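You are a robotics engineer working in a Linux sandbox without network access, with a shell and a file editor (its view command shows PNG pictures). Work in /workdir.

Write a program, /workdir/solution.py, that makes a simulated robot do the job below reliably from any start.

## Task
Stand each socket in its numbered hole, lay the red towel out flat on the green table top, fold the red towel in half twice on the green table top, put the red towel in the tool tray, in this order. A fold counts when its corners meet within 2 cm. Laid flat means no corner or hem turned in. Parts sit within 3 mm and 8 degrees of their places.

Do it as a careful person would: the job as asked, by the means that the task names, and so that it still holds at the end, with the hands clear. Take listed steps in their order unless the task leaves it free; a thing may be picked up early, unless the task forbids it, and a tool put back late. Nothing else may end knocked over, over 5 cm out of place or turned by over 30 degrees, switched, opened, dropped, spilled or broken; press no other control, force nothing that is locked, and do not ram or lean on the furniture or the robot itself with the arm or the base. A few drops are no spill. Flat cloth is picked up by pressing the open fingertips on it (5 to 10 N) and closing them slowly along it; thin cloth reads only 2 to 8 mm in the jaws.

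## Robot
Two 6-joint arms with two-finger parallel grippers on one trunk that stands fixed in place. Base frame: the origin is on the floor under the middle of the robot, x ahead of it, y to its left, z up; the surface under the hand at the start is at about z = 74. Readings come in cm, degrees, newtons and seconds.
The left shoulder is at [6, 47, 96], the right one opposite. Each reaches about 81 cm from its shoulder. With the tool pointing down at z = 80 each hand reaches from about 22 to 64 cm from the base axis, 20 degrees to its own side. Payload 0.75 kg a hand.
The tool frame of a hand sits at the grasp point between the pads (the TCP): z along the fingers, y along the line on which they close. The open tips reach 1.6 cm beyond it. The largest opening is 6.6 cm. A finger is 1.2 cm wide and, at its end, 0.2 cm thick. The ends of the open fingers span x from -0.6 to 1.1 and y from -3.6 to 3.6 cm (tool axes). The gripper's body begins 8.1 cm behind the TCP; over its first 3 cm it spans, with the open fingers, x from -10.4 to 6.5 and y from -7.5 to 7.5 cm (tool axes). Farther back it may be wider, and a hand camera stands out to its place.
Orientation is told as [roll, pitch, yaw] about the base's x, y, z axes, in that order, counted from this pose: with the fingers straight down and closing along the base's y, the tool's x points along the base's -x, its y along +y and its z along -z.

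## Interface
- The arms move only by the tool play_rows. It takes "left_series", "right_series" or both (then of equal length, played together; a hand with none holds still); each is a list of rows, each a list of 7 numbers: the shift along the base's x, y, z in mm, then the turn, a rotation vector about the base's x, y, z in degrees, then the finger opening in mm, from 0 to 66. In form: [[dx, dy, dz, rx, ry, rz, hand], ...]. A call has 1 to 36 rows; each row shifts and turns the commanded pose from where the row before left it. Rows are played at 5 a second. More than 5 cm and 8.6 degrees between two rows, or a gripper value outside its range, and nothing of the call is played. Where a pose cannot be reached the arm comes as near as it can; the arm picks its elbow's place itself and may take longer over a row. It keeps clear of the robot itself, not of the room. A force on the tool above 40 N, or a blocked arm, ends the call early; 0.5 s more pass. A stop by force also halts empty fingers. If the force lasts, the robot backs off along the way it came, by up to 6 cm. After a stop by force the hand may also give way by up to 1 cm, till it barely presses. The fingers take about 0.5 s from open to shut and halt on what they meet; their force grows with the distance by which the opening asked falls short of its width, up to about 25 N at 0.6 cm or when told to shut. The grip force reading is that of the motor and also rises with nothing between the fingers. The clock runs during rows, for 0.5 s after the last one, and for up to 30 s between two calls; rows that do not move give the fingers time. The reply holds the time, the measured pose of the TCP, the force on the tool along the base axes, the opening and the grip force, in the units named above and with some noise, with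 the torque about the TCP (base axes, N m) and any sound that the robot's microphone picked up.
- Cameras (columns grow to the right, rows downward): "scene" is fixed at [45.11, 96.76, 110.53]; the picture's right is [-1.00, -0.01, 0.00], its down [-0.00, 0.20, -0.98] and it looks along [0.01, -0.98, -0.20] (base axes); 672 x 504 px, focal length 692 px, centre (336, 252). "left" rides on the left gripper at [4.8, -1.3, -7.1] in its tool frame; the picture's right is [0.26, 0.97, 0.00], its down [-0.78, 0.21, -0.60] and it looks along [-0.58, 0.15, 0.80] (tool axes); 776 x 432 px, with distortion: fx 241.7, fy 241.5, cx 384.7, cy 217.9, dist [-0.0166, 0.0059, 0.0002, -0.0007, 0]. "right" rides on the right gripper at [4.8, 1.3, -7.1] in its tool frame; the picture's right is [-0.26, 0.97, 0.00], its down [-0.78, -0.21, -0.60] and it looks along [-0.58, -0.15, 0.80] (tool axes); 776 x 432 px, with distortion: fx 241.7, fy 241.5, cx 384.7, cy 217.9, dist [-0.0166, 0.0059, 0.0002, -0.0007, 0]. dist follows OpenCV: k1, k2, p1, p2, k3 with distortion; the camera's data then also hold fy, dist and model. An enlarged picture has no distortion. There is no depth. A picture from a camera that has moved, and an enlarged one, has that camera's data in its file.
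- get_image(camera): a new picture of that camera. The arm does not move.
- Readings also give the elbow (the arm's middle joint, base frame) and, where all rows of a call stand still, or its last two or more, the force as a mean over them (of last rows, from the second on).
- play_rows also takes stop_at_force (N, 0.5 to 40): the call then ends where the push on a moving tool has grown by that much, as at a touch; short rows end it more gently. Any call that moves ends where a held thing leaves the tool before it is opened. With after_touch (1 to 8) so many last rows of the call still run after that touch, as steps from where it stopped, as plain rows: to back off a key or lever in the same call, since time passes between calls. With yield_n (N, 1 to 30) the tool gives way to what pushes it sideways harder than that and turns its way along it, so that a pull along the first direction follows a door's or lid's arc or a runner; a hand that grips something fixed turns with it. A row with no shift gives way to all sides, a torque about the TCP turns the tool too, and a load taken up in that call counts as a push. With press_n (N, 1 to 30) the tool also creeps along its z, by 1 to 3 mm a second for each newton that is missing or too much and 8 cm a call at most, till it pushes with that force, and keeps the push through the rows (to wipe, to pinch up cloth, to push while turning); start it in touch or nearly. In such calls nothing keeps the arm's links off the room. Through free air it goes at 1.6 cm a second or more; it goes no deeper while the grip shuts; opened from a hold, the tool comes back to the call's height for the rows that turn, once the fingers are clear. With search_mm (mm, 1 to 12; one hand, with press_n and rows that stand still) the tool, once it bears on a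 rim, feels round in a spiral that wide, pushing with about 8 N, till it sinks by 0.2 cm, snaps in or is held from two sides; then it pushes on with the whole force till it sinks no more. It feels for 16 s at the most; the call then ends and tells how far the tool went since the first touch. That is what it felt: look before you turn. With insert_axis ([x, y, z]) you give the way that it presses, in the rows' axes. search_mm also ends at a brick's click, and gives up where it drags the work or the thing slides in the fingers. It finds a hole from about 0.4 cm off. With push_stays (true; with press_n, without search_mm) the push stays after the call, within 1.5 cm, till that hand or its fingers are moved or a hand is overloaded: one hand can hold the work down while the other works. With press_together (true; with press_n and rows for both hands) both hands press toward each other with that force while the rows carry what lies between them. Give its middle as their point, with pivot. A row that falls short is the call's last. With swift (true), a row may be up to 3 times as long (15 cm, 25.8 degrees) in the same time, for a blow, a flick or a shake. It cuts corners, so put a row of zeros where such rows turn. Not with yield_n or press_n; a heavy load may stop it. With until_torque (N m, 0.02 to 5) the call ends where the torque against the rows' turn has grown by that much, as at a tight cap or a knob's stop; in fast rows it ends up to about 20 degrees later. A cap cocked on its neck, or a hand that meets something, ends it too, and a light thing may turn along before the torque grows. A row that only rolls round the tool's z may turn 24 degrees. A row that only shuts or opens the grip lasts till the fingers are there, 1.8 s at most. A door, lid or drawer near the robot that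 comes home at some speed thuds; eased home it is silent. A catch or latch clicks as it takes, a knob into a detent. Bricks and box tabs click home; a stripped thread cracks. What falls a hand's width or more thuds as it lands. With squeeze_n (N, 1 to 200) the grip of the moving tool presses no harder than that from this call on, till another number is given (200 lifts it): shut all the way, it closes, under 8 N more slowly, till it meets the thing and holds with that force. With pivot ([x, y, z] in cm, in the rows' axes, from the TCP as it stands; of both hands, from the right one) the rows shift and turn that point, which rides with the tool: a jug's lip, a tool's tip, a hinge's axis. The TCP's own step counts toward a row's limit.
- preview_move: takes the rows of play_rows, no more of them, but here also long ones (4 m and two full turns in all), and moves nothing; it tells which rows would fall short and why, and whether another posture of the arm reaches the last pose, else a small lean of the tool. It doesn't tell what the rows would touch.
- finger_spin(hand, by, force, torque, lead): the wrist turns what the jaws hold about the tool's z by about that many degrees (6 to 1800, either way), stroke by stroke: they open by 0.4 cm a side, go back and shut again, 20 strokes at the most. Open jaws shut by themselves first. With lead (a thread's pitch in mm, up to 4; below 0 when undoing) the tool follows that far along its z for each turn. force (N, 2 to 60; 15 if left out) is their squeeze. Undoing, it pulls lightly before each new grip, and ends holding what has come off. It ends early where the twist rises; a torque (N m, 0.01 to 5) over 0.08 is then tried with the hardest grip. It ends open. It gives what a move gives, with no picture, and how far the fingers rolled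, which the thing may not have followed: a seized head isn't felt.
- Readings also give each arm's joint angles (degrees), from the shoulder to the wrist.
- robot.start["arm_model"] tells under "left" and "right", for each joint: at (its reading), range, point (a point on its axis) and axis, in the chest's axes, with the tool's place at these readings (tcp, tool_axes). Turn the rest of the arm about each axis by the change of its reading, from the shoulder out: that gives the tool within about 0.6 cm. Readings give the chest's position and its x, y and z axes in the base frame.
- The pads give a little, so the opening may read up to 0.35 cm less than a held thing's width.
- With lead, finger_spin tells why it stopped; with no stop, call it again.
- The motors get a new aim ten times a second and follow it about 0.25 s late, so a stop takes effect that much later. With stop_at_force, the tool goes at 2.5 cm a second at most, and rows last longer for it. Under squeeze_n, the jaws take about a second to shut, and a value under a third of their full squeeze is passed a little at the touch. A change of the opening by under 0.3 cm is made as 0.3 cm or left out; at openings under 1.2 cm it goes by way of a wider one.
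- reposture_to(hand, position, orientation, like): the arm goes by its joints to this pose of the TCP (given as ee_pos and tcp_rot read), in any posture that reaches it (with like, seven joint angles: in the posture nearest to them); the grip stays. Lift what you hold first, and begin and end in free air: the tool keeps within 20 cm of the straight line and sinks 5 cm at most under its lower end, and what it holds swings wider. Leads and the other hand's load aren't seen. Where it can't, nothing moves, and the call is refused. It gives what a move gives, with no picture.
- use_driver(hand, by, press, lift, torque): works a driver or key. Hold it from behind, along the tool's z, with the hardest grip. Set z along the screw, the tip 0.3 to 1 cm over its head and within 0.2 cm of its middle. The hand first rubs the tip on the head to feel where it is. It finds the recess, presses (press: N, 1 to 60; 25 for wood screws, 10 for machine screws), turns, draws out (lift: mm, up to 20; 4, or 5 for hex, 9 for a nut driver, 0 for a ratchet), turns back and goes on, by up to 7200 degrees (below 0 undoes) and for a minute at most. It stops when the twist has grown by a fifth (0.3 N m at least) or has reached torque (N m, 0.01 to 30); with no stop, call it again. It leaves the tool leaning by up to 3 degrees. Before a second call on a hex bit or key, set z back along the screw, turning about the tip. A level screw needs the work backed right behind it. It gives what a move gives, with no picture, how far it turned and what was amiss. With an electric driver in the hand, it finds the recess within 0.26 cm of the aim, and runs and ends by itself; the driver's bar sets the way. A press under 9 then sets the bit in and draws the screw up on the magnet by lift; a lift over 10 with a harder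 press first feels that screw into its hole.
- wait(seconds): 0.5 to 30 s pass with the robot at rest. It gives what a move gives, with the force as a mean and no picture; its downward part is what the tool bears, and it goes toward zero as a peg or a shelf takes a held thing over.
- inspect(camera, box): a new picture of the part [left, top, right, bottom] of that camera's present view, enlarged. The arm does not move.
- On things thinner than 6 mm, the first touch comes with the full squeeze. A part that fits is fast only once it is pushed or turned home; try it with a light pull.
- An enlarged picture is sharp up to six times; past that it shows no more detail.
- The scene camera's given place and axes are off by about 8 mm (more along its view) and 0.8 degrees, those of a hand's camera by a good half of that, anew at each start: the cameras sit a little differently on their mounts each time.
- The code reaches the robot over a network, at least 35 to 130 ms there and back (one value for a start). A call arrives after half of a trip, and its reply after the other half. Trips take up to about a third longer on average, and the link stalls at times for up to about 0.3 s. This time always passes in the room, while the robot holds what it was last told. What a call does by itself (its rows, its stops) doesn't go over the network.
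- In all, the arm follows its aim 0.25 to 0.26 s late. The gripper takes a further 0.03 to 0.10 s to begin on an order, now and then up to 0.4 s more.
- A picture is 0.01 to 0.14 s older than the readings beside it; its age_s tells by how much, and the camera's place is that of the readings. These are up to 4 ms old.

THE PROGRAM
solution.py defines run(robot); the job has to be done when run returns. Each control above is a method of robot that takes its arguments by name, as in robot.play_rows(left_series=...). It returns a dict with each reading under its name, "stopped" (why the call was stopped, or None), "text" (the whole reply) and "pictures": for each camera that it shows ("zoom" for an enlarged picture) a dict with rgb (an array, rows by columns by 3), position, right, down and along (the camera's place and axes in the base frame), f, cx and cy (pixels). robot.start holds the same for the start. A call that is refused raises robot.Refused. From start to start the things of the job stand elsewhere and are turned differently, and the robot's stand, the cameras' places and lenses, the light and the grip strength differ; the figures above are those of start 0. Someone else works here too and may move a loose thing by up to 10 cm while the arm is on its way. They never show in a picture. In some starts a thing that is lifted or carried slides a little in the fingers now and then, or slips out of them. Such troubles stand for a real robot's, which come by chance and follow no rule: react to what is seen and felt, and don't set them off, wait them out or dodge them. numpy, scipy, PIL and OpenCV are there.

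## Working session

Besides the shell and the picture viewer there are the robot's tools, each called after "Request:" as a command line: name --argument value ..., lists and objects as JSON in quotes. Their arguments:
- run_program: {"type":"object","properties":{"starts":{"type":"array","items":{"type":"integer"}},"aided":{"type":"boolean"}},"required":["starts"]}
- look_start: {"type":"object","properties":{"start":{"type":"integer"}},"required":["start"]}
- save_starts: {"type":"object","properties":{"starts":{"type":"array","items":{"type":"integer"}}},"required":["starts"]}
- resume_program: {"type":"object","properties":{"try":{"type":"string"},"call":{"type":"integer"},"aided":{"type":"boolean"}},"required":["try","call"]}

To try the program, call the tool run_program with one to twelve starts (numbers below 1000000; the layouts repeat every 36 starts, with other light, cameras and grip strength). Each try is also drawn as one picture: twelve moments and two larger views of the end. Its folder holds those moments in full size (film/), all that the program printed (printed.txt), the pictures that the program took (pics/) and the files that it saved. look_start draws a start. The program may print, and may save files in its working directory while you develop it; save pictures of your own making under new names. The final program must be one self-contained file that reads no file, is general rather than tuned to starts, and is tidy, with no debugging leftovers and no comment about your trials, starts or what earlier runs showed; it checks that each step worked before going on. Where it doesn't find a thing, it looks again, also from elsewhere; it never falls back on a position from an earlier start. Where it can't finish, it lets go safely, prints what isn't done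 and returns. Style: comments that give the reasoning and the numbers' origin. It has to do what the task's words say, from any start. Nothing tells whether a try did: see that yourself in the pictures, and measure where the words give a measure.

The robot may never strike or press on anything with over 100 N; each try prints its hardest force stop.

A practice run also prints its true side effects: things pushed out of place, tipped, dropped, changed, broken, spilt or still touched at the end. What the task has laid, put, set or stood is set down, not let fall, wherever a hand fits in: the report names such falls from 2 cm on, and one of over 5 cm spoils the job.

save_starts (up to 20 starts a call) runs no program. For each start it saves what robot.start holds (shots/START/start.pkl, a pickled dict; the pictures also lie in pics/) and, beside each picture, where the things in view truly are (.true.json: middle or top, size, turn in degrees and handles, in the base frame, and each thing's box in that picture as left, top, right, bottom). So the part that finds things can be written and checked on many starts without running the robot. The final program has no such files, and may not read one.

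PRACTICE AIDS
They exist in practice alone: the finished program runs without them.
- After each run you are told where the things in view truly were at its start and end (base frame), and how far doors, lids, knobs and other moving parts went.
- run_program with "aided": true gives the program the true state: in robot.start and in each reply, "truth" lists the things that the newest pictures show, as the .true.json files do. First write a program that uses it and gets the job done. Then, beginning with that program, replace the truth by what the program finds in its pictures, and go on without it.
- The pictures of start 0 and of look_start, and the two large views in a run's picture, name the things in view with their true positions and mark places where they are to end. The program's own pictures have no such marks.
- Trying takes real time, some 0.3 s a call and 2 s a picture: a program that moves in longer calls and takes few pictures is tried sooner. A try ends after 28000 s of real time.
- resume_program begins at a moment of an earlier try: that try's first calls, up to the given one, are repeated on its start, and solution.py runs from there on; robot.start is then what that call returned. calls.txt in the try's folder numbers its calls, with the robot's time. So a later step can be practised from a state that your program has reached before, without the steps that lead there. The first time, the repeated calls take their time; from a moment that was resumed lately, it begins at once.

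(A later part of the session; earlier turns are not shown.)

```bash
cd /workdir/dev; sed -n 1,330p p4_towel.py
```

```text
from p3_sockets import *  # dev


# ---------------------------------------------------------------------------- seeing the towel

CLOTH = TABLE + 0.15                # the top of one flat layer
FLAT = np.array([29.3, 39.3])       # depth and width of the flat towel's outline, measured in pictures
CLOTH_PLAN = Plan((20, -64), (90, 46), 0.15)


def cloth_and_bare(view):
    """Which cells of the plan a view shows red, and which it shows as table, tray or block."""
    free, (hue, saturation, value) = unhidden(view), view.colours()
    other = view.green() | ((hue > 24) & (saturation > 0.4) & (value > 0.15))
    return [(view.from_above(CLOTH_PLAN, CLOTH, np.float32(mask & free)) > 0.5) & view.sees(CLOTH_PLAN, TABLE, 1.6)
            for mask in (view.red(), other)]


def blurred(image, weight, cells):
    """An image's local mean over the cells that have weight."""
    weight = np.float32(weight)
    return cv2.GaussianBlur(image * weight, (0, 0), cells) / (cv2.GaussianBlur(weight, (0, 0), cells) + 1e-6)


def quadrilateral(line):
    """The corners where the four straight sides of a line meet, as [left, right][near, far]."""
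    corners = cv2.boxPoints(cv2.minAreaRect(line.astype(np.float32))).astype(float)
    for within in (3.0, 1.2, 0.8):
        sides = []
        for a, b in zip(corners, np.roll(corners, -1, 0)):
            along, off = own(np.r_[(a + b) / 2, bearing(b - a)], line).T
            points = line[(np.abs(off) < within) & (np.abs(along) < 0.42 * norm(b - a))]
            fit = cv2.fitLine(np.float32(points if len(points) > 8 else [a, b]), cv2.DIST_L1, 0, 0.01, 0.01).ravel()
            sides.append(np.r_[left_of(fit[:2]), -left_of(fit[:2]) @ fit[2:]])
        meets = np.cross(np.roll(sides, 1, 0), sides)
        corners = meets[:, :2] / (meets[:, 2:] + 1e-9)
    return np.array([side[np.argsort(side[:, 0])] for side in corners[np.argsort(-corners[:, 1])].reshape(2, 2, 2)])


class Tip:
    """A point of the outline that sticks out; oddness tells how unlike a free corner it looks."""

    def __init__(self, index, place, inward, oddness):
        self.index, self.place, self.inward, self.oddness = index, place, inward, oddness


class Outline:
    """The towel as it lies, from several views: it covers what no view shows bare."""

    STEP = 0.25     # between the points of the line

    def __init__(self, views):
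        plan = CLOTH_PLAN
        red, bare = zip(*map(cloth_and_bare, views))
        cloth = cv2.morphologyEx(np.uint8(np.any(red, 0) & ~np.any(bare, 0)), cv2.MORPH_CLOSE, disc(2))
        contour = max(cv2.findContours(cloth, cv2.RETR_EXTERNAL, cv2.CHAIN_APPROX_NONE)[0], key=cv2.contourArea, default=None)
        self.area = 0 if contour is None else cv2.contourArea(contour) * plan.cell ** 2
        if self.area < 60:      # a third of the tightest heap
            raise Trouble("the towel was not found")
        self.mask = cv2.drawContours(np.zeros_like(cloth), [contour], -1, 1, -1)
        self.middle = plan.points[self.mask > 0].mean(0)
        line = ndimage.gaussian_filter1d(plan.place(contour[:, 0, ::-1]), 1.0, axis=0, mode="wrap")
        line = np.r_[line, line[:1]]
        length = np.r_[0, np.cumsum(norm(np.diff(line, axis=0)))]
        self.line = np.stack([np.interp(np.arange(0, length[-1], self.STEP), length, each) for each in line.T], -1)
        self.corners = quadrilateral(self.line)
        outward, leftward = self.corners[:, 1] - self.corners[:, 0], self.corners[0] - self.corners[1]
        self.depths, self.widths = norm(outward), norm(leftward)
        self.outward, self.leftward = unit(outward.sum(0)), unit(leftward.sum(0))
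        self.dent = norm(self.corners[:, :, None] - self.line).min(-1).max()
        self.ripple = self.shading(views, red)

    def shading(self, views, reds):
        """How much the brightness varies within a cm: by 1% on a flat layer, by 5 to 15% on folds."""
        inside, total, count = cv2.erode(self.mask, disc(3)) > 0, 0, 0
        for view, red in zip(views, reds):
            seen = inside & (cv2.erode(cv2.morphologyEx(np.uint8(red), cv2.MORPH_CLOSE, disc(6)), disc(2)) > 0)
            light = np.log(view.from_above(CLOTH_PLAN, CLOTH).astype(np.float32).sum(2) + 15)
            total, count = total + seen * np.abs(blurred(light, seen, 1.5) - blurred(light, seen, 5)), count + seen
        return blurred(np.float32(total / np.maximum(count, 1)), count > 0, 7)

    def roughness(self, points):
        """About 0 on flat cloth and 2 on a bunch."""
        return np.log(CLOTH_PLAN.sample(self.ripple, points).mean() / 0.015 + 0.2)

    def bends(self, span):
        """At each point of the outline, the inner angle between chords of this length, and the way in."""
        steps = int(span / self.STEP)
        ahead, behind = (unit(np.roll(self.line, k, 0) - self.line) for k in (-steps, steps))
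        angle = (bearing(behind.T) - bearing(ahead.T)) % (2 * np.pi)
        return angle / DEG, direction(bearing(ahead.T) + angle / 2).T

    def tips(self):
        """A free corner is square both close by and farther off, and lies flat."""
        (angle, inward), (wide, _) = self.bends(3.0), self.bends(6.0)
        return [Tip(i, self.line[i], inward[i], (min(abs(angle[i] - 95), 40) + min(abs(wide[i] - 92), 40)) / 40
                    + 0.3 * self.roughness(self.line[i] + np.outer(np.arange(1, 7), inward[i])))
                for i in np.flatnonzero((angle == ndimage.minimum_filter1d(angle, 17, mode="wrap")) & (angle < 150))]

    def promise(self, a, b):
        """How likely two tips are to be the ends of one hem, as log odds: the outline between them
        is then flat, has no kinks and is as long as a side. Fitted to some 3000 pairs of tips."""
        count = len(self.line)
        first, last = min((a.index, b.index), (b.index, a.index), key=lambda ends: (ends[1] - ends[0]) % count)
        arc = (first + np.arange((last - first) % count + 1)) % count
        length, chord = norm(np.diff(self.line[np.r_[arc[::8], last]], axis=0)).sum(), norm(a.place - b.place)
        kinks = self.bends(3.0)[0][arc[10:-10]] - 180
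        odds = (4.5 - a.oddness - b.oddness - 1.2 * self.roughness(self.line[arc]) - 0.4 * min(np.abs(FLAT - 0.8 - length).min(), 5)
                - 0.03 * min(np.abs(kinks).max(), 60) - 0.05 * max(kinks.max() - 40, 0) - 1.5 * max(chord - 41, 0))
        # Only a long hem leaves the towel lying crosswise, where there is room for all of it.
        return odds + np.interp(self.area, [800, 1000], [0, 2]) * (chord > 34)

    def folds(self):
        """0 if the towel lies flat, 1 or 2 if it has the shape of so many folds, else None.
        A corner turned in by 2 cm leaves a dent of 1.4, and a turned hem is wider than 1.2. Layers
        that miss each other by 2 cm make the outline 1 cm deeper across the fold, or 2 wider along it."""
        def within(depth, width):
            return all(low < size < high for sizes, (low, high) in ((self.depths, depth), (self.widths, width)) for size in sizes)

        if self.area > 0.97 * FLAT.prod() and self.dent < 1.4 and within((28.1, 31), (38.1, 41)):
            return 0
        if self.dent < 1.6 and within((12.5, 15.7), (37.5, 41)):
            return 1
        if self.dent < 1.8 and within((17.5, 21.0), (13, 16.2)):
            return 2
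        return None

    def has_moved(self, view):
        """Whether a later view shows bare table well inside the outline."""
        return (cloth_and_bare(view)[1] & (cv2.erode(self.mask, disc(6)) > 0)).sum() * CLOTH_PLAN.cell ** 2 > 6


# ---------------------------------------------------------------------------- grips on cloth

MIDDLE = 1.0                # y on which the towel is worked, clear of the tray and the block
HAND_GAP = 3.5              # the robot itself stops hands that are within 1.3 by hand_gap()
PINCH = 6.3                 # the jaws gather this much cloth into a ridge half as high
HOLDS = 0.1                 # one layer reads 0.17 in the jaws, and none reads 0
FIRM = 15.0                 # N; the full squeeze reads 20 to 33


def tipped(tip, axes):
    """The pose that has the fingertips at tip."""
    return tip - TIP * axes[:, 2], axes


def shifted(pose, shift):
    return pose[0] + shift, pose[1]


def reaching(arm, tip, heading, tilt):
    """A pose in free air with the fingertips at tip. The hand has this heading and tilt, and then
    leans away from the shoulder as little as it must to get there."""
    tip = np.array(tip, float)
    out = at_height(left_of(direction(arm.radial(tip))), 0)
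    poses = []
    for more in sorted(np.arange(-30, 71, 2.5) * DEG, key=abs):
        poses.append(tipped(tip, turn(-more * out) @ hand_axes(heading, tilt)))
        if arm.margin(poses[-1]) > 3 * DEG:
            return poses[-1]
    return max(poses, key=arm.margin)


def reaching_look(arm, place, roll):
    """A pose for looking down from a place, leaning out as little as it must."""
    poses = [looking(arm, place, tilt, roll) for tilt in range(-5, 65, 5)]
    return next((pose for pose in poses if arm.margin(pose) > 8 * DEG), poses[-1])


class Grip:
    """A pinch with level jaws, the fingertips either side of place. gather is the way that the hand
    goes as the jaws close: at a corner, the finger toward the towel's bulk then stands still."""

    def __init__(self, arm, place, heading, tilt, gather, cost=0.0):
        self.arm, self.place, self.heading, self.tilt, self.gather, self.cost = arm, place, heading, tilt, gather, cost

    def pose(self, height, gathered=0.0):
        return tipped(at_height(self.place + gathered * self.gather, TABLE + height), hand_axes(self.heading, self.tilt))

    def margin(self):
        return min(self.arm.margin(self.pose(*at)) for at in ((-1.8, 0), (-1.8, 1), (4, 1)))

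    def holding_at(self, place, height, spin=0.0):
        return reaching(self.arm, at_height(place, TABLE + height), self.heading + spin, self.tilt)

    def turned(self, spin):
        return Grip(self.arm, self.place, self.heading + spin, self.tilt, about_z(spin)[:2, :2] @ self.gather)

    def undoing(self, place):
        """The grip that undoes this one at a place. It starts a little toward the bulk, which lays
        the corner outward, and is tilted, or else swung, as little as the reach needs."""
        radial, grips = self.arm.radial(place), []
        for share, tilt in itertools.product(np.linspace(1, 0, 9), sorted(np.arange(0, 36, 5) * DEG, key=lambda t: abs(t - self.tilt))):
            grips.append(Grip(self.arm, place + 0.6 * self.gather, radial + share * wrap(self.heading - radial), tilt, -1.9 * self.gather))
            if grips[-1].margin() > 0:
                return grips[-1]
        return max(grips, key=Grip.margin)


class Hands:
    """Pinching, carrying and laying cloth, with one hand or both."""

    def __init__(self, rig, obstacles):
        self.rig, self.obstacles = rig, obstacles
        self.mode = 0  # dev

    # ------------------------------------------------------------ choosing grips

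    def unobstructed(self, grip):
        place, axes = grip.pose(0)
        tips = np.array([[0, side * PINCH / 2, TIP] for side in (-1, 1)] * 10)
        points = place + np.linspace(tips, HAND_CORNERS, 6).reshape(-1, 3) @ axes.T
        return (points[:2, 0].min() > self.rig.front + 0.5 and self.rig.wall_gap((place, axes)) > 1
                and all(((beyond(pose, size, points) > 1.5) | (points[:, 2] > top + 1)).all() for pose, size, top in self.obstacles))

    def grips_at(self, arm, place, across, gather=0.0, cost=0.0, least_tilt=0.0):
        """The grips that an arm can take at a place, closing along the angle across; the best come first."""
        found = []
        for side in (-1, 1):
            swing = wrap(across + side * np.pi / 2 - arm.radial(place))
            for tilt in np.arange(least_tilt, 36 * DEG, 5 * DEG) if abs(swing) < 120 * DEG else ():
                grip = Grip(arm, place, arm.radial(place) + swing, tilt, gather * direction(across), cost + 0.5 * tilt + 0.2 * abs(swing))
                if grip.margin() > 0 and self.unobstructed(grip):
                    found.append(grip)
                    break
        return sorted(found, key=lambda grip: grip.cost)

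    def corner_grips(self, arm, tip, least_tilt=0.0):
        """Grips with the outer finger just inside a corner, best closing along its diagonal: a ridge
        along a hem would tuck the whole hem in."""
        found = []
        for off in np.arange(-45, 46, 15) * DEG:
            across = bearing(tip.inward) + off
            place = tip.place + 1.7 * tip.inward + PINCH / 2 * direction(across)
            found += self.grips_at(arm, place, across, PINCH / 2, 2 * abs(off), least_tilt)
        return sorted(found, key=lambda grip: grip.cost)

    def pair(self, choices, end):
        """The best two grips that the hands can take together, carry side by side and undo at x = end,
        keeping apart. choices(arm, least_tilt) gives a hand's grips; tilting parts the hands' backs."""
        rig = self.rig
        pairs = [two for tilt in (0, 20 * DEG, 30 * DEG) for two in itertools.product(*[choices(arm, tilt) for arm in rig.arms])]
        for a, b in sorted(pairs, key=lambda two: two[0].cost + two[1].cost):
            line = a.place + a.gather - b.place - b.gather
            spin, half = wrap(np.pi / 2 - bearing(line)), max(norm(line) - 1, 16) / 2
            side_by_side = [(grip.turned(spin), MIDDLE + grip.arm.side * half) for grip in (a, b)]

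            def key_poses():
                yield [grip.pose(0, 1) for grip in (a, b)]
                yield from zip(*[grip.arm.by_joints(grip.pose(6)) for grip in (a, b)])
                for x, height in ((rig.front - 3, 20), (45, 20), (65, 25), (end, 3)):
                    yield [grip.holding_at((x, y), height) for grip, y in side_by_side]
                yield [grip.undoing(np.array([end, y])).pose(0) for grip, y in side_by_side]

            if (all(-150 * DEG < grip.arm.side * grip.heading < 70 * DEG for grip, _ in side_by_side)
                    and all(rig.hand_gap(*two) > HAND_GAP for two in key_poses())):
                return [a, b]
        return None

    # ------------------------------------------------------------ taking hold and letting go

    def holding(self, grips):
        return all(grip.arm.opening > HOLDS for grip in grips)

    def hover(self, grips, outline):
        """Bring the open hands over their grips; True if the towel still lies as it did."""
        rig, arms = self.rig, [grip.arm for grip in grips]
        ways = {arm: arm.by_joints(looking(arm, (36, 32 * arm.side, 100))) for arm in rig.arms}
        ways.update({grip.arm: grip.arm.by_joints(grip.holding_at(grip.place, 9)) for grip in grips})
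        there = rig.move(ways, speed=20, openings=dict.fromkeys(arms, PINCH), rest=1)
        moved = any(outline.has_moved(rig.look(arm)) for arm in arms)
        if moved or not there: note('HOVER', there, moved)  # dev
        return there and not moved

    def press_down(self, grips, force):
        """Press the fingertips on the table; gives how far each hand is held back. The shoulder is a
        spring, of 19000 / reach^2 N for each cm. It alone is aimed lower, so the jaws stay level."""
        depths = {grip.arm: force * norm(grip.place - grip.arm.shoulder[:2]) ** 2 / 19000 for grip in grips}
        self.rig.move({grip.arm: [grip.arm.dipped(grip.pose(0.2 + 0.8 * np.sin(grip.tilt)), depths[grip.arm])] for grip in grips},
                      speed=3, rest=1)
        return depths

    def ease_off(self, depths, height):
        """Take the pressure off, and rise by height."""
        self.rig.move({arm: [shifted(arm.dipped(arm.pose(), -depth), height * UP)] for arm, depth in depths.items()}, speed=5)

    def slide_jaws(self, grips, openings):
        """Take the jaws through openings, while the hands go their gathering way in step with them."""
        shares = np.abs(np.subtract(openings, grips[0].arm.asked)) / PINCH
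        self.rig.play({grip.arm: grip.arm.rows([shifted(grip.arm.pose(), at_height(share * grip.gather, 0)) for share in shares])
                       for grip in grips}, {grip.arm: openings for grip in grips})

    def pinch(self, grips, force):
        """Press the open fingertips on the cloth and close them along it; True if all hold."""
        rig = self.rig
        rig.move({grip.arm: [grip.pose(3)] for grip in grips}, speed=8)
        rig.move({grip.arm: [grip.pose(1.2)] for grip in grips}, speed=5)
        depths = self.press_down(grips, force)
        for grip in grips:  # dev
            grip.log = dict(arm=grip.arm.name, call=CLOCK[1], tilt=round(grip.tilt / DEG), short=depths[grip.arm], off=grip.arm.tip() - at_height(grip.place, TABLE), heading=grip.heading, place=grip.place, before=tw(None), press=force, gather=grip.gather)  # dev
        self.slide_jaws(grips, [*np.linspace(PINCH, 1.4, 7)[1:], 0.0, 0.0])
        for grip in grips: grip.log.update(shut=grip.arm.opening, shuttip=grip.arm.tip(), shutc=tw(None))  # dev
        self.ease_off(depths, 0.3)
        for grip in grips: grip.log.update(tries=[(grip.arm.opening, grip.arm.squeeze)], eased=grip.arm.tip())  # dev
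        # Jaws that the table's friction has halted keep a weak squeeze until they are told to shut anew.
        for slack in (0.1, 0.4, 0.4):
            weak = [grip.arm for grip in grips if grip.arm.squeeze < FIRM and self.holding([grip])]
            if weak:
                rig.jaws({arm: [max(arm.opening + slack, 0.35), 0.0, 0.0] for arm in weak})
                for grip in grips: grip.arm in weak and grip.log['tries'].append((grip.arm.opening, grip.arm.squeeze))  # dev
        for grip in grips: grip.log.update(lifted=grip.arm.opening, corners=tw(None))  # dev
        note('pinch', *[(g.log['arm'], int(g.heading / DEG), g.log['tilt'], g.log['shut'], g.log['lifted'], g.arm.squeeze) for g in grips], force, *[g.log['tries'] for g in grips]); tw('pinched')  # dev
        for grip in grips: keep('grip' + grip.arm.name, grip.log)  # dev
        return self.holding(grips)

    def unpinch(self, grips):
        """Undo the pinches: press on the table and open the jaws along it, which draws each ridge flat."""
        grips = [grip.undoing(grip.arm.tip()[:2]) for grip in grips]
        self.rig.move({grip.arm: [grip.pose(0.8)] for grip in grips}, speed=5)
        depths = self.press_down(grips, 4.0)
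        tw('pressed')  # dev
        self.slide_jaws(grips, [*np.linspace(1.0, PINCH, 6), PINCH])
        tw('opened')  # dev
        self.ease_off(depths, 4)
        self.lift_off(grips)

    def let_go(self, grips):
        """Open the jaws where they are: a fold's ridge is to stay."""
        self.rig.jaws({grip.arm: [2.0, 4.0] for grip in grips})
        self.rig.move({grip.arm: [shifted(grip.arm.pose(), 4 * UP)] for grip in grips}, speed=5)
```

```bash
cd /workdir/dev; sed -n 331,640p p4_towel.py; cat e15.py hooks.py mock.py x5.py t_seq.py t_out.py build.sh
```

```text
        self.lift_off(grips)

    def lift_off(self, grips):
        tw('left')  # dev
        self.rig.move({grip.arm: [grip.holding_at(grip.arm.tip(), 12)] for grip in grips}, speed=15)

    def give_up(self, grips):
        """Lower whatever the hands still hold to the table, well inside its edge, and let go."""
        rig, held = self.rig, [grip for grip in grips if self.holding([grip])]
        low = max(grip.arm.tip()[2] for grip in grips) < TABLE + 8
        if len(held) == 1 and not low:
            return self.trail(held[0])
        if held and not low:
            self.carry(held, [[grip.holding_at((np.clip(grip.arm.tip()[0], rig.front + 14, 54), grip.arm.tip()[1]), height)
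                               for height in (8, 2.5)] for grip in held], speed=10)
        if held:
            self.unpinch(held)
        self.lift_off(grips)

    # ------------------------------------------------------------ carrying and laying

    def carry(self, grips, ways, **options):
        """Take the grips along their ways ([pose, ...] for each); True if the towel came along."""
        return self.rig.move({grip.arm: way for grip, way in zip(grips, ways)}, **options) and self.holding(grips)

    def lay(self, grips, ends, toward, stops):
        """Take the grips through stops, each a way short of their ends and a height."""
        def through(stops, **options):
            return self.carry(grips, [[grip.holding_at(end - short * toward, height) for short, height in stops]
                                      for grip, end in zip(grips, ends)], **options)

        held = through(stops[:1], speed=12, rest=3)
        tw('hanging')  # dev
        held = held and through(stops[1:-1], speed=9) and through(stops[-1:], speed=4)
        tw('down')  # dev
        return held

    def drag_over_edge(self, grips, ends, hanging, height):
        """Let the cloth hang down past the table's near edge and drag it up over that edge: its hem
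        never has to land on end, and what still hangs keeps the rest taut."""
        run = np.mean(ends, 0)[0] - self.rig.front + 3.5
        return self.lay(grips, ends, np.array([1, 0]),
                        [(run, hanging + 2.5), (run, hanging - 5), (run - 5, hanging - 6), (2, height + 1.2), (0, height)])

    def touch_down(self, grips, ends, toward, hanging, run, height):
        """Land the hem at a flat angle, so that it trails, and lay the rest behind the hands. Where the
        run is shorter than the cloth, a step back half way takes up the rest in a soft pleat."""
        pleat = max(hanging + 4 - run, 0) / 2
        half = (run - 7 - pleat) / 2
        return self.lay(grips, ends, toward,
                        [(run, hanging + 2), (run - 7, hanging - 2.5), (half, (hanging + pleat) / 2),
                         (half + pleat, (hanging - pleat) / 2), (2, height + 1.2), (0, height)])

    def trail(self, grip):
        """Let the towel hang from one hand and draw it out across the table, so that its corners part."""
        arm, other = grip.arm, next(arm for arm in self.rig.arms if arm is not grip.arm)
        note('TRAIL', arm.name)  # dev
        self.rig.go(other, *other.by_joints(looking(other, (36, 38 * other.side, 104))), speed=20, opening=FULL_OPEN)
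        grip = grip.turned(wrap(-0.25 * np.pi * arm.side - grip.heading))
        self.carry([grip], [[grip.holding_at(arm.tip(), 30)]], speed=14)
        if self.lay([grip], [np.array([43, MIDDLE + 22 * arm.side])], np.array([0, arm.side]), [(30, 32), (2, 4), (0, 2.5)]):
            self.unpinch([grip])
        else:
            self.let_go([grip])

    def stretch(self, grips):
        """Part the hands until the cloth between them holds them back, then slacken it; gives their distance.
        Free arms keep step within 0.2; a lag of 0.8 is about 3 N."""
        rig, lag, width = self.rig, 0, 0

        def part(by):
            before = norm(rig.left.tip() - rig.right.tip())
            rig.move({arm: [shifted(arm.pose(), [0, arm.side * by / 2, 0])] for arm in rig.arms}, speed=4, rest=1)
            return before, norm(rig.left.tip() - rig.right.tip())

        while lag < 0.8 and width < 46 and self.holding(grips):
            before, width = part(2.0)
            lag = max(lag + 1.9 - (width - before), 0)
        return part(-lag - 1.0)[1]


# ---------------------------------------------------------------------------- the towel

class Towel(Hands):
    """Lays the towel flat, folds it twice and puts it in the tray."""

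    def __init__(self, rig, obstacles):
        super().__init__(rig, obstacles)
        self.outline = None
        self.missed = np.zeros((0, 2))      # tips at which a pinch has failed since the towel last moved
        self.laid = np.zeros((0, 2))        # where the last spreading left the two corners that it held
        self.force = 6.0                    # for corners; the task asks for 5 to 10 N
        self.drags = 0                      # one-handed drags in a row

    def look(self, near=MIDDLE):
        """See the towel from four places, which between them leave nothing hidden by the fingers.
        If it is not where it was expected (y = near), look again where it is, or to both sides."""
        rig, sides = self.rig, [-22, 20, MIDDLE]
        for _ in range(5):
            views = []
            for x, y, roll in ((43, 16, 30), (38, 15, -30)):
                poses = {arm: reaching_look(arm, (x, near + arm.side * y, 105), arm.side * roll) for arm in rig.arms}
                for arm in rig.arms:
                    rig.unwind(arm, poses[arm])
                rig.move({arm: arm.by_joints(poses[arm]) for arm in rig.arms}, speed=20, rest=2,
                         openings=dict.fromkeys(rig.arms, FULL_OPEN))
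                views += [rig.look(arm) for arm in rig.arms]
            try:
                self.outline = Outline(views)
            except Trouble:
                if not sides:
                    raise
                near = sides.pop(0)
                continue
            o = self.outline; keep('outline', (o.line, 4)); note('OUTLINE area', int(o.area), 'middle', o.middle, o.depths, o.widths, o.dent, o.folds()); tw('seen')  # dev
            if abs(np.clip(self.outline.middle[1], -22, 20) - near) < 13:
                return
            near = np.clip(self.outline.middle[1], -22, 20)

    # ------------------------------------------------------------ laying out

    def promise(self, a, b):
        """A hem's promise, less for tips that were missed, and for the pair that has just been laid."""
        def near(places, within):
            return [(norm(places - tip.place) < within).sum() for tip in (a, b)]

        return self.outline.promise(a, b) - 0.8 * sum(near(self.missed, 4)) - 2 * all(near(self.laid, 6))

    def far_end(self, hanging):
        """The x at which hands that lay outward end: the hem then lies on the table, if they reach so far."""
        return min(self.rig.front + 3 + hanging, 59)

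    def spreading_grips(self, a, b):
        """Grips for two tips, and whether the towel is then laid outward: it keeps the same side up,
        as turning it over would turn the held hem back."""
        for left, right in sorted([(a, b), (b, a)], key=lambda two: two[1].place[1] - two[0].place[1]):
            outward = (left.inward + right.inward) @ left_of(left.place - right.place) > 0
            grips = unit(left.place - right.place)[1] > -0.4 and self.pair(
                lambda arm, tilt: self.corner_grips(arm, left if arm is self.rig.left else right, tilt),
                self.far_end(28) if outward else self.rig.front + 9)
            if grips:
                return grips, outward
        return None

    def spread(self, grips, outward):
        """Lift the towel by two pinches, stretch it between them and lay it down."""
        rig = self.rig
        line, centre = (rig.left.tip() - rig.right.tip())[:2], (rig.left.tip() + rig.right.tip())[:2] / 2
        spin, width = wrap(np.pi / 2 - bearing(line)), max(norm(line) - 1.0, 16)

        def rising(grip, share):
            half = (norm(line) + share * (width - norm(line))) / 2 * direction(bearing(line) + share * spin)
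            place = centre + share * ((42 if outward else 50, MIDDLE) - centre) + grip.arm.side * half
            return grip.holding_at(place, 4 + 22 * np.sqrt(share), share * spin)

        note('spread', outward, int(spin / DEG), *[int((g.heading + spin) / DEG) for g in grips])  # dev
        if not self.carry(grips, [[rising(grip, share) for share in (0, 0.1, 0.4, 0.7, 1)] for grip in grips], speed=12):
            return self.give_up(grips)
        grips = [grip.turned(spin) for grip in grips]
        width = self.stretch(grips)
        inset = 1.2 + 2 * np.mean([np.abs(grip.gather) for grip in grips], axis=0)
        long_hem = width + 2 * inset[1] > FLAT.mean()
        note('eased', width, width + 2 * inset[1], rig.left.opening, rig.right.opening); tw('taut')  # dev
        hanging = FLAT[0 if long_hem else 1] - inset[0]
        end = self.far_end(hanging) if outward else rig.front + 4 + inset[0]
        ends = [np.array([end, MIDDLE + grip.arm.side * width / 2]) for grip in grips]
        if not self.holding(grips):
            laid = False
        elif outward and long_hem:
            laid = self.drag_over_edge(grips, ends, hanging, 2.5)
        else:
            laid = self.touch_down(grips, ends, np.array([1 if outward else -1, 0]), hanging,
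                                   end - rig.front if outward else 70 - end, 2.5)
        if not laid:
            return self.give_up(grips)
        self.laid = np.array([end - 2 * grip.gather for grip, end in zip(grips, ends)])
        self.unpinch(grips)

    def drag(self, grip, shift):
        """Drag the towel over the table by one pinch."""
        out = grip.place + shift - grip.arm.shoulder[:2]
        end = grip.arm.shoulder[:2] + unit(out) * min(norm(out), 63)
        end = np.maximum(end, [self.rig.front + 8, -24])
        note('DRAG', grip.arm.name, grip.place, end, label(grip.place - 1.5 * grip.gather))  # dev
        self.carry([grip], [[grip.holding_at(grip.arm.tip(), 4), grip.holding_at(end, 4), grip.holding_at(end, 2.5)]], speed=12)
        self.give_up([grip])

    def take(self, grips, tips, force):
        """Pinch at these tips; True if all hold. A miss is undone and remembered."""
        if self.hover(grips, self.outline):
            if self.pinch(grips, force):
                self.missed, self.laid = np.zeros((0, 2)), np.zeros((0, 2))
                return True
            tips = [tip for tip, grip in zip(tips, grips) if not self.holding([grip])]
            self.unpinch(grips)
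        self.missed = np.r_[self.missed, [tip.place for tip in tips]]
        return False

    def open_further(self):
        """One step toward a flat towel. Hung up by the two ends of any hem, it falls open. If the
        best hems are out of reach, they are dragged nearer; with no hem at all, it is trailed."""
        outline, tips = self.outline, self.outline.tips()
        pairs = sorted(((self.promise(a, b), a, b) for a, b in itertools.combinations(tips, 2) if norm(a.place - b.place) > 16),
                       key=lambda pair: -pair[0])
        shift = (45, MIDDLE) - np.mean([outline.middle, *[(a.place + b.place) / 2 for _, a, b in pairs[:1]]], axis=0)
        may_drag = norm(shift) > 5 and self.drags < 2
        for promise, a, b in pairs:
            if may_drag and promise < pairs[0][0] - 1.2:
                break
            chosen = self.spreading_grips(a, b)
            if chosen:
                note('CHOSEN', promise, *[x for t in (a, b) for x in (t.place, t.oddness, label(t.place))], 'best', pairs[0][0])  # dev
                self.drags = 0
                if self.take(chosen[0], sorted((a, b), key=lambda tip: norm(tip.place - chosen[0][0].place)), self.force):
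                    self.spread(*chosen)
                return
        # A drag pulls the foremost tip, as cloth cannot be pushed; a trail takes the likeliest corner.
        lead = unit(shift) / 6 * may_drag
        for tip in sorted(tips, key=lambda tip: tip.oddness - tip.place @ lead + (norm(self.missed - tip.place) < 4).sum()):
            grips = sorted((grip for arm in self.rig.arms for grip in self.corner_grips(arm, tip)),
                           key=lambda grip: grip.cost + max(norm(grip.place + shift - grip.arm.shoulder[:2]) - 63, 0) / 5)[:1]
            if grips:
                self.drags = self.drags + 1 if may_drag else 0
                if self.take(grips, [tip], self.force):
                    self.drag(grips[0], shift) if may_drag else self.trail(grips[0])
                return
        raise Trouble("the towel lies out of reach")

    # ------------------------------------------------------------ folding

    # A towel that is lifted by a ridge along its middle line falls in half by itself, and both halves
    # hang equally long. Nothing has to be aimed at a corner, and no corner is creased.

    def fold_lengthwise(self):
        """The first fold: each hand pinches one end of the long middle line."""
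        rig, outline = self.rig, self.outline
        hanging = FLAT[0] / 2 - PINCH / 2
        end = rig.front + 5 + hanging
        grips = self.pair(lambda arm, tilt: self.grips_at(
            arm, outline.corners[int(arm is rig.right)].mean(0) - arm.side * 1.8 * outline.leftward,
            bearing(outline.outward), least_tilt=tilt), end)
        note('FOLD1', bool(grips))  # dev
        if not grips:
            return self.open_further()
        if not self.hover(grips, outline):
            return None
        if not self.pinch(grips, 7.0):
            return self.unpinch(grips)
        width = norm(rig.left.tip() - rig.right.tip())
        lifted = self.carry(grips, [[grip.holding_at(grip.arm.tip(), hanging + 3)] for grip in grips], speed=8, rest=1)
        tw('up')  # dev
        grips = [grip.turned(-bearing(outline.outward)) for grip in grips]
        if lifted and self.drag_over_edge(grips, [np.array([end, -3 + grip.arm.side * width / 2]) for grip in grips], hanging, 2.2):
            return self.let_go(grips)
        return self.give_up(grips)

    def halves(self, grip):
        """How far the strip reaches to either side of the jaws, seen by the hand that holds it."""
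        red = cloth_and_bare_wide = self.rig.look(grip.arm)
        plan = Plan((2, -23), (5, 23), 0.1)
        points = placed(np.r_[grip.arm.tip()[:2], grip.heading], plan.points)
        pixels = red.pixels(at_height(points, CLOTH + 0.1)).astype(np.float32)
        green = cv2.remap(np.float32(red.green()), pixels, None, cv2.INTER_LINEAR).mean(0) > 0.5
        across = plan.points[0, :, 1]
        return np.array([np.min(side * across[green & (side * across > 10)], initial=23) for side in (1, -1)])

    def fold_crosswise(self, force):
        """The second fold: one hand pinches both layers in the middle of the strip."""
        rig, outline = self.rig, self.outline
        grips = self.grips_at(rig.right, outline.corners.mean((0, 1)), bearing(outline.leftward))[:1]
        note('FOLD2', force, bool(grips))  # dev
        if not grips:
            return self.open_further()
        if not self.hover(grips, outline):
            return None
        held = self.pinch(grips, force)
        halves = self.halves(grips[0])
        note('HALVES', halves, np.sort(np.abs((tw(None)[:, :2] - grips[0].arm.tip()[:2]) @ outline.leftward) * np.sign((tw(None)[:, :2] - grips[0].arm.tip()[:2]) @ outline.leftward))[::-1])  # dev
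        # Each finger should have drawn its half in by half the opening, the lower layer too.
        if not held or abs(halves[0] - halves[1]) > 1.6 or halves.sum() > FLAT[1] - PINCH / 2:
            return self.unpinch(grips)
        return self.lay_quarter(grips[0], np.pi / 2 - grips[0].heading)

    def lay_quarter(self, grip, spin):
        """Lift the towel by the ridge of its second fold, and lay it with that ridge outward."""
        hanging = FLAT[1] / 2 - PINCH / 2
        grip.tilt = 0
        lifted = self.carry([grip], [[grip.holding_at(grip.arm.tip(), hanging + 4)]], speed=8, rest=2)
        tw('up')  # dev
        grips = [grip.turned(spin)]
        if lifted and self.drag_over_edge(grips, [np.array([self.rig.front + 5 + hanging, -16])], hanging, 1.5):
            return self.let_go(grips)
        return self.give_up(grips)

    def take_quarter(self):
        """Bite the far edge of the twice folded towel, which is its second fold; gives the grip or None.
        The outer finger, on the table, pushes all four layers up against the inner one."""
        outline = self.outline
        grips = self.grips_at(self.rig.right, outline.corners[:, 1].mean(0), bearing(-outline.outward), PINCH / 2)[:1]
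        if not grips or not self.hover(grips, outline):
            return None
        if not self.pinch(grips, 4.0):
            return self.unpinch(grips)
        grip, place = grips[0], grips[0].arm.tip()[:2]
        grip.tilt = 0
        # The hand rises along the towel, so that it peels off the table and does not slide.
        way = [grip.holding_at(place - back * outline.outward, height) for back, height in ((0, 4), (3, 10), (8, 22))]
        return grip.turned(-bearing(outline.outward)) if self.carry(grips, [way], speed=8, rest=2) else self.give_up(grips)
from p4_towel import *  # dev
from hooks import *  # dev

def meet(tag):
    c = tw(None)[:, :2]
    note('MEET', tag, 'a', c[0] - c[1], c[3] - c[2], 'b', c[0] - c[3], c[1] - c[2], 'max', norm(c[:, None] - c).max(), 'z', tw(None)[:, 2])

def job(robot):
    keep('start', robot.start)
    rng = np.random.default_rng(int(robot.start['pictures']['scene']['rgb'].sum()))
    rig = Rig(robot)
    views = survey(rig)
    t = Towel(rig, [(find_tray(views[:3]), TRAY_SIZE, 78.5), (find_block(views[2:5], range(5)), BLOCK_SIZE, 79)])
    t.look(-14)
    done = None
    while CLOCK[0] < 460:
        if done is None: t.open_further()
        elif done == 0: note('FLAT'); t.fold_lengthwise()
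        elif done == 1: t.fold_crosswise(rng.choice([8.0, 11.0]))
        else:
            note('STOW'); g = t.take_quarter()
            if g:
                g = g.turned(-np.pi / 2); L = 16.5
                t.touch_down([g], [np.array([44.0, -20.0])], np.array([0, -1]), L, L + 7, 1.5); t.let_go([g])
        t.look(-8 if done in (1, 2) else MIDDLE)
        if done is not None: meet(['fold1', 'fold2', 'stow'][done])
        f = t.outline.folds()
        if done is not None and (f is None or done == 2): t.force = rng.choice([2.0, 3.5]); note('REOPEN', t.force)
        if t.outline.area > 700: t.force = 6.0
        done = f if f == 0 or (done in (0, 1) and f is not None) else None

run = harness(job)
from p1_core import *  # dev

import pickle, time, os, sys, traceback
np.set_printoptions(precision=2, suppress=True, linewidth=220)
LOG = []; T0 = time.time(); CLOCK = [0.0, 0]; TRUTH = {}
def note(*a):
    a = ['%.2f' % x if isinstance(x, (float, np.floating)) else x for x in a]
    with open('notes.txt', 'a') as f: print('[c%d t%.0f w%.0f]' % (CLOCK[1], CLOCK[0], time.time() - T0), *a, file=f)
class Recorder:
    def __init__(s, robot):
        s.robot = robot; s.start = robot.start; s.Refused = robot.Refused; s.last = robot.start
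        LOG.append(('start', {}, robot.start))
        for t in robot.start.get('truth', []): TRUTH[t['name']] = t
    def __getattr__(s, name):
        def call(**k):
            r = getattr(s.robot, name)(**k); CLOCK[1] += 1
            if 't' in r: CLOCK[0] = r['t']
            if 'left_ee_pos' in r: s.last = r
            for t in r.get('truth', []): TRUTH[t['name']] = t
            q = dict(r)
            if r.get('pictures'): q['pictures'] = {c: {d: e for d, e in p.items() if d != 'rgb'} for c, p in r['pictures'].items()}
            LOG.append((name, k, q))
            if r.get('stopped'): note('STOPPED', r['stopped'])
            for key in r:
                if 'out of reach' in key or 'sound' in key: note('KEY', key, r[key])
            return r
        return call
def tw(tag):
    t = TRUTH.get('red towel')
    if not t: return None
    if tag: note(tag, *[(k, v) if k not in ('own_corners', 'lies_open', 'top_z') else v for k, v in t.items() if k not in ('name', 'box', 'corners', 'centre')])
    return np.array(t['own_corners'])
STATE = {}
def keep(tag, thing):
    STATE[(CLOCK[1], tag)] = pickle.dumps(thing)
def dump():
    pickle.dump(LOG, open('log.pkl', 'wb')); pickle.dump(STATE, open('state.pkl', 'wb'))
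def harness(job):
    def run(robot):
        try: job(Recorder(robot))
        except Exception: note(traceback.format_exc()); print(traceback.format_exc()[-600:])
        dump(); print('calls', CLOCK[1], 't', CLOCK[0], 'wall %.0f' % (time.time() - T0))
    return run
def label(place):
    c = tw(None)
    if c is None: return None
    d = np.linalg.norm(c[:, :2] - place, axis=1)
    return int(d.argmin()) if d.min() < 2.5 else None
from t_out import *
import p4_towel, hooks, sys
np.set_printoptions(precision=1,suppress=True,linewidth=200)
class Rob:
    last={'left_gripper_force':0,'right_gripper_force':0}
    def get_image(s,**k): pass
def mockrig(r,front=26):
    rig=r.rig; rig.front=front; rig.wall=-63.6; rig.robot=Rob(); rig.n=0
    def play(rows,openings,**o):
        for arm in rows:
            aim=rows[arm][-1][1]
            for st,a in rows[arm]:
                assert norm(st[:3])<=50 and norm(st[3:])<=8.6,(arm.name,st)
                if a is not None:
                    m=arm.margin(arm.forward(a[0]+arm.errors[:6]))
                    if m<-3*DEG: print('   margin',arm.name,m/DEG,arm.forward(a[0])[0]); break
            if aim is not None: arm.read,arm.lead=aim
            arm.asked=openings[arm][-1]; arm.opening=max(arm.asked,0.25)
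        rig.n+=len(rows[arm])/5+0.6
        g=rig.hand_gap(rig.left.pose(),rig.right.pose())
        if g<2: print('   gap',g)
        return True
    rig.play=play; rig.look=lambda arm: None
    return rig
def wire(*mods):
    for m in mods:
        for k in ('keep','tw','label','CLOCK'): setattr(m,k,getattr(hooks,k))
        m.note=lambda *a: print(*['%.2f'%x if isinstance(x,float) else x for x in a])
    hooks.note=lambda *a: None
from mock import *
import e13 as E, time
wire(p4_towel,E)
rng=np.random.default_rng(0)
for name,cs,front in (('017_start11',(24,49,77,106,136),26),('017_start0',(24,49,176,232,265),31),('017_start8',(49,108,165),26)):
    r=Run(name); rig=mockrig(r,front)
    t=Towel(rig,[(np.array([40,-47,1.57]),TRAY_SIZE,78.5)])
    O={c:Outline(v) for c,v in outlines(r)}
    def home(): rig.move({arm: [reaching_look(arm, (38, arm.side * 15, 105), arm.side * -30)] for arm in rig.arms})
    home(); t.look=home; t.stretch=lambda g: 17.0 if c==49 else 27.0
    for c in cs:
        hooks.TRUTH.update(r.truth[c]); t.outline=O[c]; t0=time.time(); print('--',name,c); t.let_go=np.zeros((0,2)); t.improve(); print('cpu %.1f'%(time.time()-t0))
    if front==26 and 160 in O:
      for _ in range(2):
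        t.outline=O[106]; E.first(t,rng); home(); t.outline=O[160]; p=E.second(t,rng); home(); t.outline=O[184]; E.stow(t,rng,rig.robot,p); home()
import sys,re,glob,os
for a in sys.argv[1:]:
  for p in sorted(glob.glob('/workdir/runs/'+a), key=lambda p:int(p.split('start')[1])):
    out=[]
    for l in open(p+'/notes.txt'):
        t=l.split('] ',1)[-1].strip(); c=re.match(r'\[c(\d+)',l)
        if t.startswith('MODE'): out.append('M'+t[5:8])
        elif t.startswith('OUTLINE'): out.append('a'+t.split()[2]+'|')
        elif t.startswith('CHOSEN'):
            m=re.findall(r'\] [\d.]+ (\w+)',t); out.append('c%s:'%c.group(1)+''.join(x[0] for x in m))
        elif t.startswith('spread'): out.append('out' if 'True' in t else 'in')
        elif t.startswith('pinch ('):
            v=[float(x) for x in re.findall(r', ([\d.]+), [\d.]+\)',t)]
            if min(v)<0.1: out.append('MISS')
        elif 'left the tool' in t: out.append('SLIP')
        elif t.startswith('STOPPED'): out.append('STOP')
        elif t.startswith('KEY') and (not out or out[-1]!='key'): out.append('key')
        elif t.startswith('eased'): out.append('s'+t.split()[2][:2])
        elif t.startswith('FLAT'): out.append('FLAT@'+re.search(r' t(\d+)',l).group(1))
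        elif t.startswith('FOLD') or t.startswith('STOW'): out.append(t[:22])
        elif t.startswith('MEET'): out.append('MEET '+t.split('max')[0][5:].replace('  ',' '))
        elif 'Traceback' in t: out.append('CRASH')
    print(os.path.basename(p),' '.join(out))
from devlib import *
from p4_towel import *
from mont import mont
import sys
def outlines(r):
    cs=sorted(r.V); res=[]
    for (c,tag) in sorted(r.state):
        if tag=='outline':
            k=pickle.loads(r.state[(c,tag)])
            n=k[1] if isinstance(k[1],int) else (3 if not res else 4)
            res.append((c,[r.V[x] for x in cs if x<=c][-n:]))
    return res
def top(views,centre,rad=27,z=74.2,cell=0.1):
    plan=Plan.around(centre,rad,cell); acc=0; W=0
    for v in views:
        cam=v.pose()[0]
        w=v.from_above(plan,z,np.float32(unhidden(v)))*np.exp(-(norm(plan.points-cam[:2])/(cam[2]-z))**2*6)+1e-30
        w=w.astype(np.float64)**4
        acc=acc+v.from_above(plan,z).astype(float)*v.arm.balance*w[...,None]; W=W+w
    im=np.clip(acc/W[...,None],0,255).astype(np.uint8)[::-1,::-1,::-1].copy()
    n=im.shape[0]
    def px(p):
        q=(np.asarray(p)[...,:2]-plan.low)/plan.cell; return (n-1-q[...,::-1]).round().astype(np.int32)
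    return im,px
if __name__=='__main__':
    ims=[];lab=[]
    names=sorted(os.path.basename(p) for a in sys.argv[2:] for p in glob.glob('/workdir/runs/'+a))
    cols=int(sys.argv[1])
    for n in names:
        r=Run(n); row=0
        for c,views in outlines(r)[:cols]:
            o=Outline(views); im,px=top(views,o.middle)
            cv2.polylines(im,[px(o.line)],True,(255,255,255),1)
            t=r.truth[c].get('red towel')
            if t:
                for i,p in enumerate(t['own_corners']): cv2.putText(im,str(i),tuple(int(a) for a in px(p)+[-7,7]),0,0.8,(255,255,0),2)
            ims.append(im); lab.append('%s c%d a%d'%(n.replace('start',''),c,o.area)); row+=1
        while row%cols: ims.append(np.zeros((540,540,3),np.uint8)); lab.append(''); row+=1
    mont(ims,'/workdir/v/a.jpg',cols,min(400,1600//cols),lab)
#!/bin/bash
# usage: build.sh parts...   (concatenates into ../solution.py, dropping lines marked "# dev")
cd /workdir/dev
keep=0; for f in "$@"; do [ "$f" = hooks.py ] && keep=1; done
python3 - $keep "$@" <<'P'
import sys,re
keep=sys.argv[1]=='1'; out=[]
for f in sys.argv[2:]:
    for l in open(f):
        if re.search(r'# dev\s*$',l) and (not keep or l.startswith('from ')): continue
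        out.append(l)
s=''.join(out); s=re.sub(r'\n{4,}','\n\n\n',s)
open('/workdir/solution.py','w').write(s); compile(s,'solution.py','exec'); print(len(s.splitlines()),'lines')
P
```

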